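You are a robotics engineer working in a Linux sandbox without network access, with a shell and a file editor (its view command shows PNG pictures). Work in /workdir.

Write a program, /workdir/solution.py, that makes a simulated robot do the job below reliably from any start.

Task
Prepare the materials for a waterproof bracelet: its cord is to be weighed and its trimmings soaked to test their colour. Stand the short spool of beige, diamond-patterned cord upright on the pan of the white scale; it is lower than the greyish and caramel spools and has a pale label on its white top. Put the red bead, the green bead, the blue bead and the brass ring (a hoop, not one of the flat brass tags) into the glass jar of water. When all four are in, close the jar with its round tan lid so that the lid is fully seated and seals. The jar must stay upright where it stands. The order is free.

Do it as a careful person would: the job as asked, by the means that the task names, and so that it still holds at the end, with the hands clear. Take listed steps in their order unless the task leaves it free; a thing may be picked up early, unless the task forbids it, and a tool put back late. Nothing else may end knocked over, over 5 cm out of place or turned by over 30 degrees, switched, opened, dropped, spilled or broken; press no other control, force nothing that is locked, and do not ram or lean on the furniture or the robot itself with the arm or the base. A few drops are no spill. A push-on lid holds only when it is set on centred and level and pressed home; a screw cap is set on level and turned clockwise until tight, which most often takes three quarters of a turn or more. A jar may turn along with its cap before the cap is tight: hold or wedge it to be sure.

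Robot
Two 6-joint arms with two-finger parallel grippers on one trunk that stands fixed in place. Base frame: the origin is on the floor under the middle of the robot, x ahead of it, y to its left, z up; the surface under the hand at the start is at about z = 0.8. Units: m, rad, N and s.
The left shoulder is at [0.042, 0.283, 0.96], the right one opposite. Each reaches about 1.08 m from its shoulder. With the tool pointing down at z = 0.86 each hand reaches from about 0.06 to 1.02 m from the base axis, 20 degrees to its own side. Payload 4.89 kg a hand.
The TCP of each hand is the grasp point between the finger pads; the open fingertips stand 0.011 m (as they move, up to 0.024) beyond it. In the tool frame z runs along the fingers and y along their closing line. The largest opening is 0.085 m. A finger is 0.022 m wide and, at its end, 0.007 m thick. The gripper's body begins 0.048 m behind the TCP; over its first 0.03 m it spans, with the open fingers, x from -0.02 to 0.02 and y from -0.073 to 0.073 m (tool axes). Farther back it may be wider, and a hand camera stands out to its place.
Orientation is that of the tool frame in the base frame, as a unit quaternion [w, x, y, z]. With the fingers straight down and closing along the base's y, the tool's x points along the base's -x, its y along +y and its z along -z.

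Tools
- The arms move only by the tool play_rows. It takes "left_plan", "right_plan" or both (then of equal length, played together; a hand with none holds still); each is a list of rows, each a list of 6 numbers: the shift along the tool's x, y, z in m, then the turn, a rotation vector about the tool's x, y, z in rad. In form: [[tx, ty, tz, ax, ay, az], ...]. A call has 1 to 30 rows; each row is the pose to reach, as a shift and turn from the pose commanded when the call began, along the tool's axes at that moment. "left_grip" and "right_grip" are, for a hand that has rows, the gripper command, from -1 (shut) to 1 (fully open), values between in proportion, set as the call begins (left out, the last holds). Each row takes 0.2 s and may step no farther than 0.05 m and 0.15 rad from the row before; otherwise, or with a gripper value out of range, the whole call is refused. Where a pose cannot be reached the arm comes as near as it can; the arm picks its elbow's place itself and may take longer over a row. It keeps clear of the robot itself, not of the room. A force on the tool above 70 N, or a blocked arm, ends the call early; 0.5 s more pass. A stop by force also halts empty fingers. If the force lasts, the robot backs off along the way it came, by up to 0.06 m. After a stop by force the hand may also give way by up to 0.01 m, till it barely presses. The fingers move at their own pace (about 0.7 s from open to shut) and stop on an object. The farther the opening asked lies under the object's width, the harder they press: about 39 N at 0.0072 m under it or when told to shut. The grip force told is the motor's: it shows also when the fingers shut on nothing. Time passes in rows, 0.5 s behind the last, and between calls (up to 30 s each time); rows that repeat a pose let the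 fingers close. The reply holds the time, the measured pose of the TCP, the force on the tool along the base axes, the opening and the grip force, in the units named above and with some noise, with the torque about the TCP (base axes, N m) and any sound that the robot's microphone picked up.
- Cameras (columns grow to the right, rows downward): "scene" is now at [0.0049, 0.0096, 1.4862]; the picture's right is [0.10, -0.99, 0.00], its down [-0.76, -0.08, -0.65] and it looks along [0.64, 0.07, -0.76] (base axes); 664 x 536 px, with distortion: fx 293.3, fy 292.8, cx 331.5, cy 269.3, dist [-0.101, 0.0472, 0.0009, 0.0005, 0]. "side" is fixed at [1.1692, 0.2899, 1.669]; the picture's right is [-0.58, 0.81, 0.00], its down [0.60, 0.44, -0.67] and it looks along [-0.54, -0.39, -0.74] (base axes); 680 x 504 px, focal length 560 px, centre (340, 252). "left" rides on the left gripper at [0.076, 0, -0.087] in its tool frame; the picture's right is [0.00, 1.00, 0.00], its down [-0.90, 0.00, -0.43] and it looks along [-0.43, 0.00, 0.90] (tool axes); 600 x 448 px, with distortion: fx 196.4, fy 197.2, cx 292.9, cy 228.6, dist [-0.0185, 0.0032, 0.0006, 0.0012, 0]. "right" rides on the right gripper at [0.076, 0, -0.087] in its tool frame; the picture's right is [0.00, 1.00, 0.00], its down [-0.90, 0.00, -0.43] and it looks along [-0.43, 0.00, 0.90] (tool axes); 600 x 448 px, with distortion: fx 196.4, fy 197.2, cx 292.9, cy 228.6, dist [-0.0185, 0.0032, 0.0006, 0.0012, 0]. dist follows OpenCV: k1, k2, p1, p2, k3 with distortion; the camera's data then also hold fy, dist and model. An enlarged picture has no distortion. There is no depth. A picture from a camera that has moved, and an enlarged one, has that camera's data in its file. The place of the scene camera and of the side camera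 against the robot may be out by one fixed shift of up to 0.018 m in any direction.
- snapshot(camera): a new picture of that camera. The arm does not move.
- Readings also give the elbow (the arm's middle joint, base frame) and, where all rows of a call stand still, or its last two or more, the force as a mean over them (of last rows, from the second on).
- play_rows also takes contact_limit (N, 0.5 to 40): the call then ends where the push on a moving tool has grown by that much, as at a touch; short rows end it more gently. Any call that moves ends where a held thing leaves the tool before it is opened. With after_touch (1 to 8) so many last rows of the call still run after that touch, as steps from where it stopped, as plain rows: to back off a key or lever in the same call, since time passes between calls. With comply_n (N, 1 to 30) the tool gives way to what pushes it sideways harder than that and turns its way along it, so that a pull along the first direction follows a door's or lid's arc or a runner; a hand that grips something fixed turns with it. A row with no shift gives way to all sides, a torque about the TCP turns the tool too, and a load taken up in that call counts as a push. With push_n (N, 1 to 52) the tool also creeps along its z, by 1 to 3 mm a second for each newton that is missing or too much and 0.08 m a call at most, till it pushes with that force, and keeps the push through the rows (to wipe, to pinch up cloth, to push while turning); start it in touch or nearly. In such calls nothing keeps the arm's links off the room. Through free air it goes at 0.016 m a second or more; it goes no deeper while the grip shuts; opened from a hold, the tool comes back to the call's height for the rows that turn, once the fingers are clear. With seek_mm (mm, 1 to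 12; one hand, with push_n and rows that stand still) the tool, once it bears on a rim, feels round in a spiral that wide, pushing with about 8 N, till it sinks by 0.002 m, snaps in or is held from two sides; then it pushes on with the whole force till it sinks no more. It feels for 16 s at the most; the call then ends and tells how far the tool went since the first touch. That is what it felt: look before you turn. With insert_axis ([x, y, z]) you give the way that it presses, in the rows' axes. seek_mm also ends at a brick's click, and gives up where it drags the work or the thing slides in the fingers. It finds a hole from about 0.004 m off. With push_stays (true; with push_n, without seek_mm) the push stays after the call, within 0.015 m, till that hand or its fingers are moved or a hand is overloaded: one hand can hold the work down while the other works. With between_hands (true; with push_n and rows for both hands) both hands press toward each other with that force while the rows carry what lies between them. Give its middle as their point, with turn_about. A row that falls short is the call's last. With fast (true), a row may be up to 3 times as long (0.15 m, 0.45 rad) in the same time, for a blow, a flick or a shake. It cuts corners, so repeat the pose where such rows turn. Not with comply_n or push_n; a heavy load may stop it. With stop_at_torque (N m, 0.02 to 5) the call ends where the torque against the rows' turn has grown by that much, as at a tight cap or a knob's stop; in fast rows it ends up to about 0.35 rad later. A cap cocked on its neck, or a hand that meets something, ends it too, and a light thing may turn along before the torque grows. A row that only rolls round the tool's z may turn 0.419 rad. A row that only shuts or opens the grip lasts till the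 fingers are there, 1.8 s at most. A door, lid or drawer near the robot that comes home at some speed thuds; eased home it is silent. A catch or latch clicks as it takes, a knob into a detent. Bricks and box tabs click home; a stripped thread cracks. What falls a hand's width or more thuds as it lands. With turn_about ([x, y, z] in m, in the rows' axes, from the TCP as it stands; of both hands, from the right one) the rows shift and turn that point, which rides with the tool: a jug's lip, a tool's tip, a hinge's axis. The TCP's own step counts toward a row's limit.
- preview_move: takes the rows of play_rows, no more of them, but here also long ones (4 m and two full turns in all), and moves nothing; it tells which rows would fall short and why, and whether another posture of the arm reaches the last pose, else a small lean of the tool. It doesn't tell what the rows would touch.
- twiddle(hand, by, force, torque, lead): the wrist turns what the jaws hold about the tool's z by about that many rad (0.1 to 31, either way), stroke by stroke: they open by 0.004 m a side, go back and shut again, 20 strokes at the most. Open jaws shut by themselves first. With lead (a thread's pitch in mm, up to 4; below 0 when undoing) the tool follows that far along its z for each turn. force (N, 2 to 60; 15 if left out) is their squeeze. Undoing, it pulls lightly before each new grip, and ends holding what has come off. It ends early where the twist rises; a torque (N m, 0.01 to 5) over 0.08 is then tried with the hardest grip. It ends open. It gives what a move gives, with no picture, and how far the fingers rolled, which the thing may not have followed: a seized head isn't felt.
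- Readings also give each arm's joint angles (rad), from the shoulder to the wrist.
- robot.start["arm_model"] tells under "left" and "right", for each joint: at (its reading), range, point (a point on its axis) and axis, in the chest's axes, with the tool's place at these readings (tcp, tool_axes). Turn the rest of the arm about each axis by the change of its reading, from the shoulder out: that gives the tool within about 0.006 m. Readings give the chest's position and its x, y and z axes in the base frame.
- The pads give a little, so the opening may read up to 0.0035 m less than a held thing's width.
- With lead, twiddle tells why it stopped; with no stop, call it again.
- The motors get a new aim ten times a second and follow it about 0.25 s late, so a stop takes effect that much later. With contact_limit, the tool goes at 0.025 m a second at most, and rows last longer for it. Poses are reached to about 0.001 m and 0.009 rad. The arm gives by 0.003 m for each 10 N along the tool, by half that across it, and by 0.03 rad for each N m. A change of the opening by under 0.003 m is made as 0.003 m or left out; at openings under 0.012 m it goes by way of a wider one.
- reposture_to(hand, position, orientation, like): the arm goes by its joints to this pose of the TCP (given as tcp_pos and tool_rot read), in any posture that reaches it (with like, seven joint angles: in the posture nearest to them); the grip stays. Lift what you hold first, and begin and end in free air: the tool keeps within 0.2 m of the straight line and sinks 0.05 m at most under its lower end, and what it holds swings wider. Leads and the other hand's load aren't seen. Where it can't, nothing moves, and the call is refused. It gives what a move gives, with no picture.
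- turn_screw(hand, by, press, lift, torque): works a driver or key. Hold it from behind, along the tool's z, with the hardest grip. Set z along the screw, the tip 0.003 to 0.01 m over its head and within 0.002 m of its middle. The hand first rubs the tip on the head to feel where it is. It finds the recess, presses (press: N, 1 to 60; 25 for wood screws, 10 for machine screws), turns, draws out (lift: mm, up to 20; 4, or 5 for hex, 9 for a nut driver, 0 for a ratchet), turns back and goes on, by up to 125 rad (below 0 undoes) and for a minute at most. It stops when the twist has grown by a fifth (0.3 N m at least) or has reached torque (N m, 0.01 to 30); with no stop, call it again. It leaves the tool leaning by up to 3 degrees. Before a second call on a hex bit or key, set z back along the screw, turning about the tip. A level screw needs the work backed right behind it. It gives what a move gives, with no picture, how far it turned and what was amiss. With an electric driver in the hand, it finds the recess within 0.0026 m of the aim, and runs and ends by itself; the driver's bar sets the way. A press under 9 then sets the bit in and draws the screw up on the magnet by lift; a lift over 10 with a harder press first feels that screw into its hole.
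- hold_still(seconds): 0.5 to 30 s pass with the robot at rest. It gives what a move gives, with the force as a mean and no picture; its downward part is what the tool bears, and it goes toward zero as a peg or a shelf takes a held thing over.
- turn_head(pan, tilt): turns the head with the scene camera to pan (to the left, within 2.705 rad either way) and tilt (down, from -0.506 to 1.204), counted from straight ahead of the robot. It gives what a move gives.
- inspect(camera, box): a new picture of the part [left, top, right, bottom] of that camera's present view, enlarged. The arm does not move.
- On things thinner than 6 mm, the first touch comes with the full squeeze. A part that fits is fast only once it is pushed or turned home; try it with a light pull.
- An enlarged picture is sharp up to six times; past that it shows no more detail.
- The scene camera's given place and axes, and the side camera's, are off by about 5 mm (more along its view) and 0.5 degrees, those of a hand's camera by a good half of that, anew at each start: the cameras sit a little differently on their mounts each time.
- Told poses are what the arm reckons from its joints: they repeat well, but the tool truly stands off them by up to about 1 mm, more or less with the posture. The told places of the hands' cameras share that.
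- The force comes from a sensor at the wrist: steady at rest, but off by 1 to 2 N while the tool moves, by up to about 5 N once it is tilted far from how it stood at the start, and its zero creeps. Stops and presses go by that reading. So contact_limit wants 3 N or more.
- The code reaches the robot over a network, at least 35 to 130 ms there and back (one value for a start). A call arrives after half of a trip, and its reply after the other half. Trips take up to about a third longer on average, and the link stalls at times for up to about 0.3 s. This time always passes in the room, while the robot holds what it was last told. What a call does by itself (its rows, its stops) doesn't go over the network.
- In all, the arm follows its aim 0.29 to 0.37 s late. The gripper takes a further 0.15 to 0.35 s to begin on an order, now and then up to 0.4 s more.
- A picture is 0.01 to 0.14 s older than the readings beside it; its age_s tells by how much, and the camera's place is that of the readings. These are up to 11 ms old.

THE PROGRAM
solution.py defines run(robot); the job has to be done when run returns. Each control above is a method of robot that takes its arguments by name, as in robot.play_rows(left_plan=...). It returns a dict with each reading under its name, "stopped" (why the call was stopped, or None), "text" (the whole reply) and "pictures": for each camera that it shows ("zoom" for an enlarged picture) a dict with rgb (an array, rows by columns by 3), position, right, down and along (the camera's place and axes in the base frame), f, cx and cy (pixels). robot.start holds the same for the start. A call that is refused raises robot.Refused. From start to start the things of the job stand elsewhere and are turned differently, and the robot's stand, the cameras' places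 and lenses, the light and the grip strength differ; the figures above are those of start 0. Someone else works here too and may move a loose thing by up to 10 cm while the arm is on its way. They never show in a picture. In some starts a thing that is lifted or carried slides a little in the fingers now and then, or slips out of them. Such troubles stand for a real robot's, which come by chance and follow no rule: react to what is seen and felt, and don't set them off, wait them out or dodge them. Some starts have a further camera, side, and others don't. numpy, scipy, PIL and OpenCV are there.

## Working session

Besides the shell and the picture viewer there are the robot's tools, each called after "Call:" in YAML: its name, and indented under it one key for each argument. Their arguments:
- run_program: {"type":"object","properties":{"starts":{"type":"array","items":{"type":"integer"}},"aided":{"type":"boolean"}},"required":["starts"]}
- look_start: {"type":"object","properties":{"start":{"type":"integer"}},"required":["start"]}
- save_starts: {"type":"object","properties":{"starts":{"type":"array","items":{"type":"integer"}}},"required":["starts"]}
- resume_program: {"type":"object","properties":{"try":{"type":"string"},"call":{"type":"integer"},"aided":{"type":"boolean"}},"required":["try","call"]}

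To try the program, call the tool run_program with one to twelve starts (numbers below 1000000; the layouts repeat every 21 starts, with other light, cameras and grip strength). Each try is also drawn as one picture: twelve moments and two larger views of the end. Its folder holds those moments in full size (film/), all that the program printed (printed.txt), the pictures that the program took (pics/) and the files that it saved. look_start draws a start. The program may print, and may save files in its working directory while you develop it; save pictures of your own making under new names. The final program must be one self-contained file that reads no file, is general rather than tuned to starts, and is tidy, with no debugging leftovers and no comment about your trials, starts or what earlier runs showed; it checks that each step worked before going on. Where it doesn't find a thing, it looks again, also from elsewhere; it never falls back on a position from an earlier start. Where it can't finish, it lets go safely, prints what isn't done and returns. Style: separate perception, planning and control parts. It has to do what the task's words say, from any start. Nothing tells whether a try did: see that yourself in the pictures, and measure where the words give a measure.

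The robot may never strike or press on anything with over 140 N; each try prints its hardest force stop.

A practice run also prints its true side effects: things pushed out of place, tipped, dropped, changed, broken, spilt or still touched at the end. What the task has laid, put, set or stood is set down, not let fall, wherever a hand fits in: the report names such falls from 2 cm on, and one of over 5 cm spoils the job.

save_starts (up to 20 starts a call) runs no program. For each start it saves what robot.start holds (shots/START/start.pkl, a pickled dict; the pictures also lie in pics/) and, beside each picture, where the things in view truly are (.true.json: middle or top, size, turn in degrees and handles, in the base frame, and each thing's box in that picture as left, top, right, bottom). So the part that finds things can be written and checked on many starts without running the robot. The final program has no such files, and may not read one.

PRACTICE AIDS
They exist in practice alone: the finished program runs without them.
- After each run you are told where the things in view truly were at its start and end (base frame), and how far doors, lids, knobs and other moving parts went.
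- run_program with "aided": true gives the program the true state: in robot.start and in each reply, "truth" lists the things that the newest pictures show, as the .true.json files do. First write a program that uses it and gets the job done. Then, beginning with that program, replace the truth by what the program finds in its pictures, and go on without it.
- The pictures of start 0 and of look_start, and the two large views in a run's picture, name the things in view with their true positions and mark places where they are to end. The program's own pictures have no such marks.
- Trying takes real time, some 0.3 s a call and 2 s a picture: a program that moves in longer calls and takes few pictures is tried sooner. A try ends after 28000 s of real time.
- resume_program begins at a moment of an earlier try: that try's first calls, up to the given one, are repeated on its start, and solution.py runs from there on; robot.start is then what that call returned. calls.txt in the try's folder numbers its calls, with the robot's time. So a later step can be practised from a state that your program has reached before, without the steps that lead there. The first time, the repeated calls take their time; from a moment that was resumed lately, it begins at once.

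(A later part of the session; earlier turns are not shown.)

View /workdir/dev/end045_0.png

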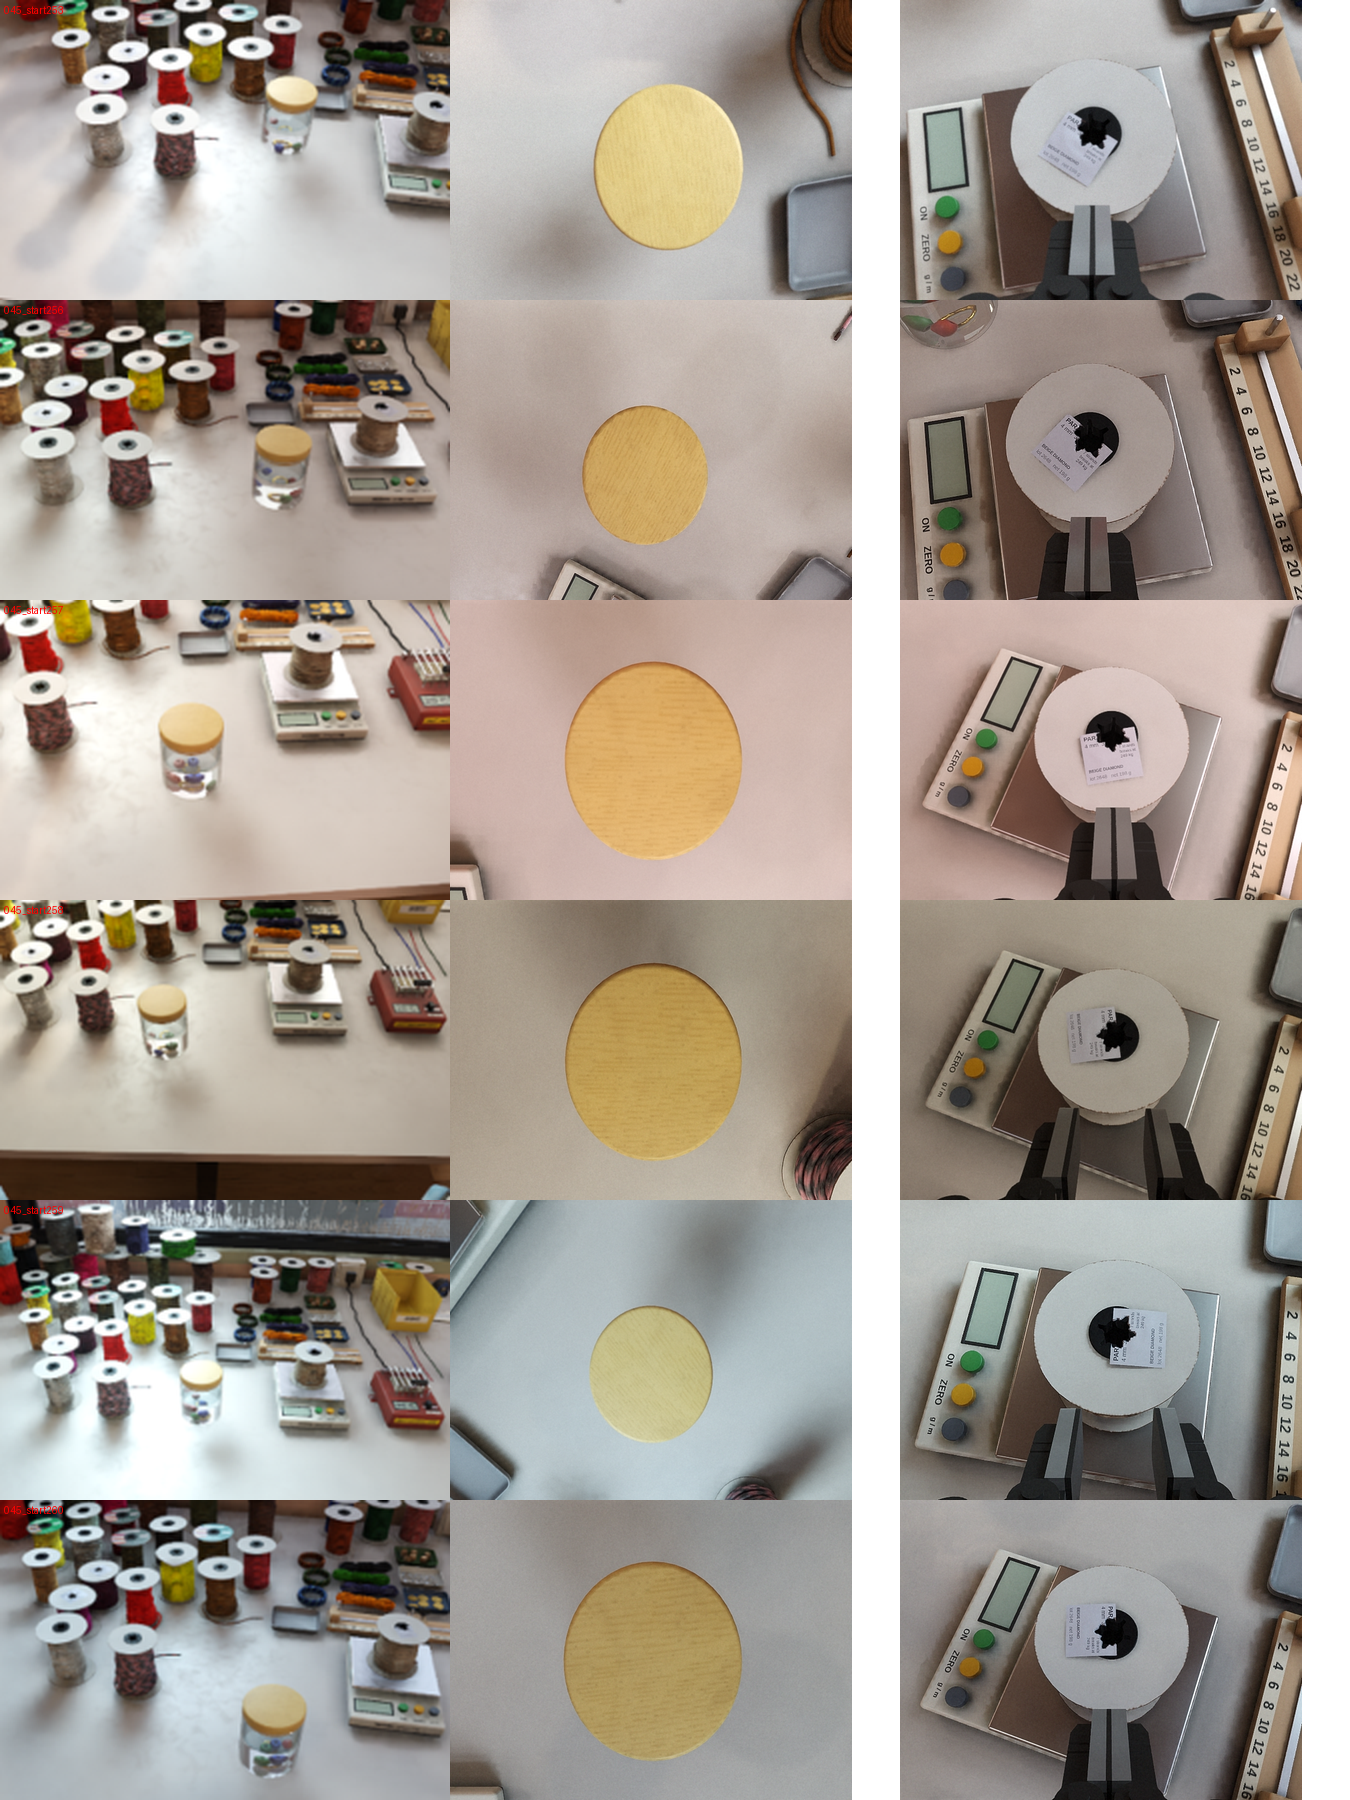

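View /workdir/dev/end045_1.png

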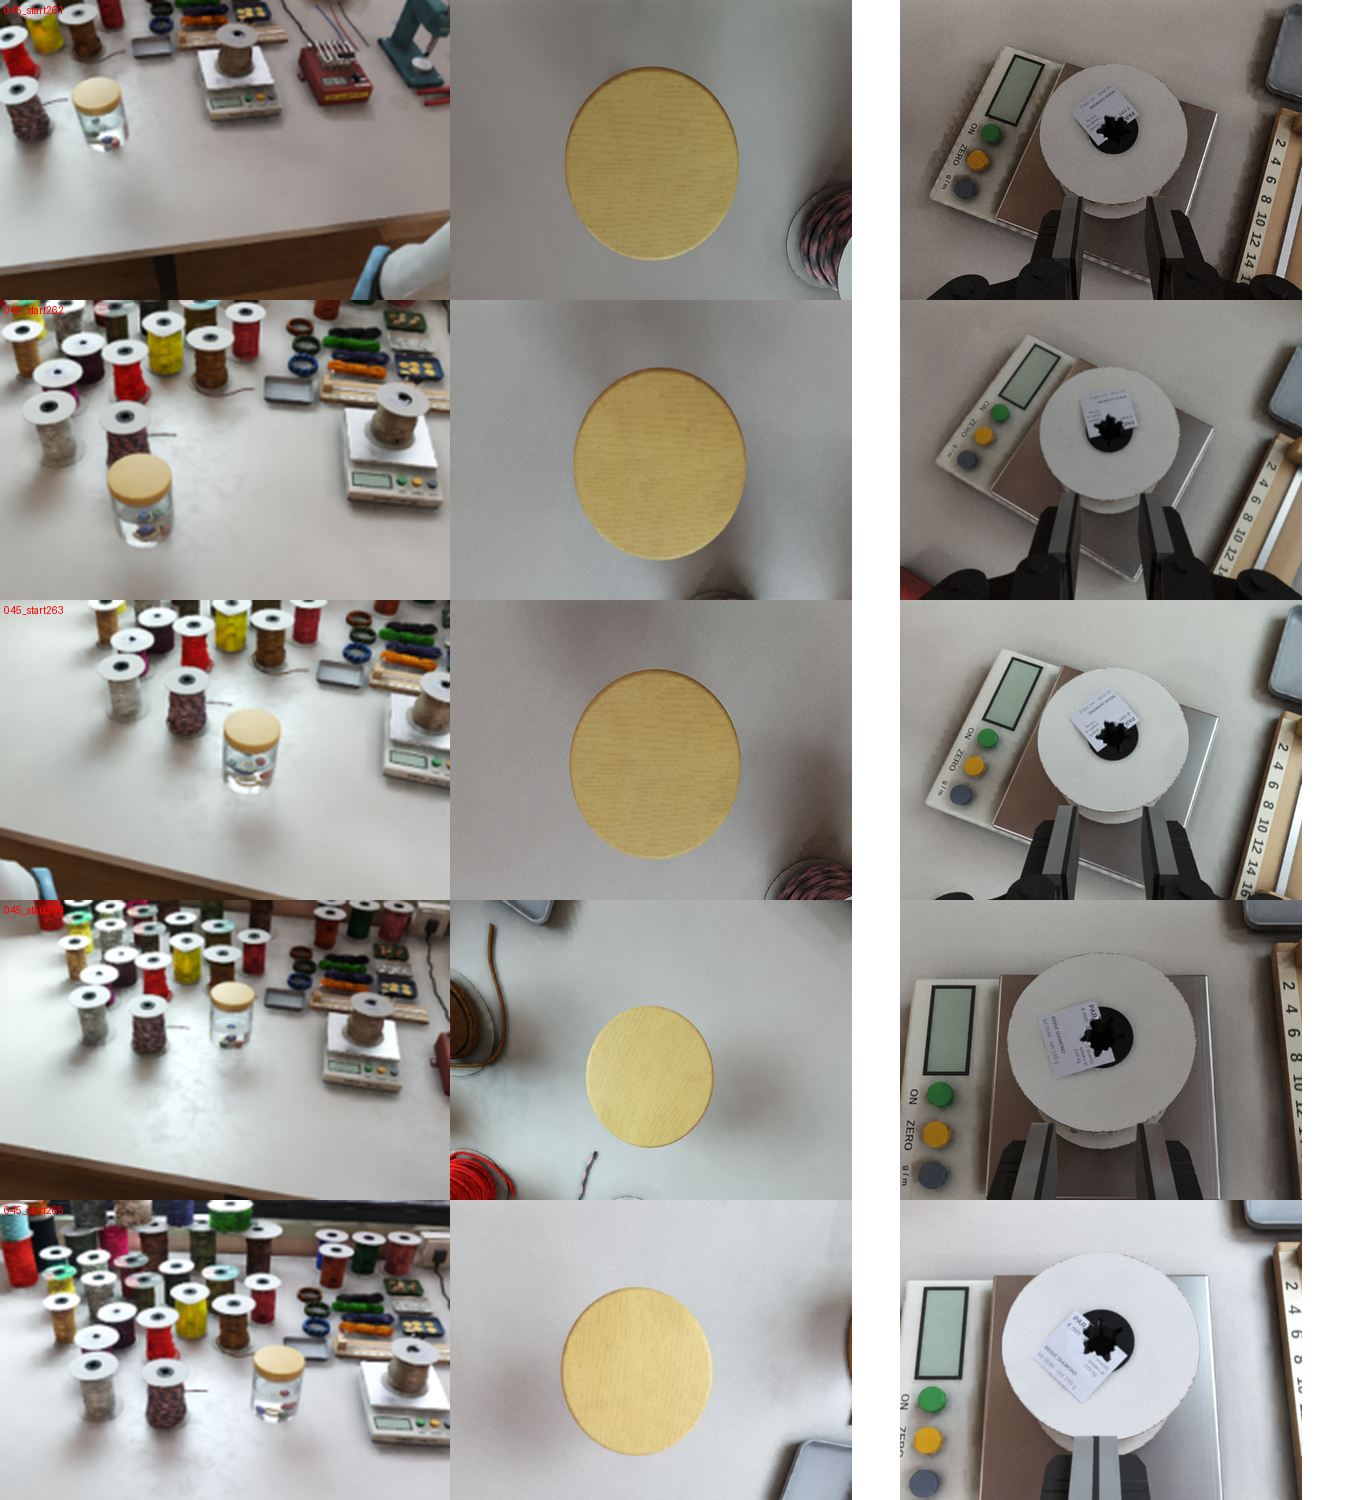

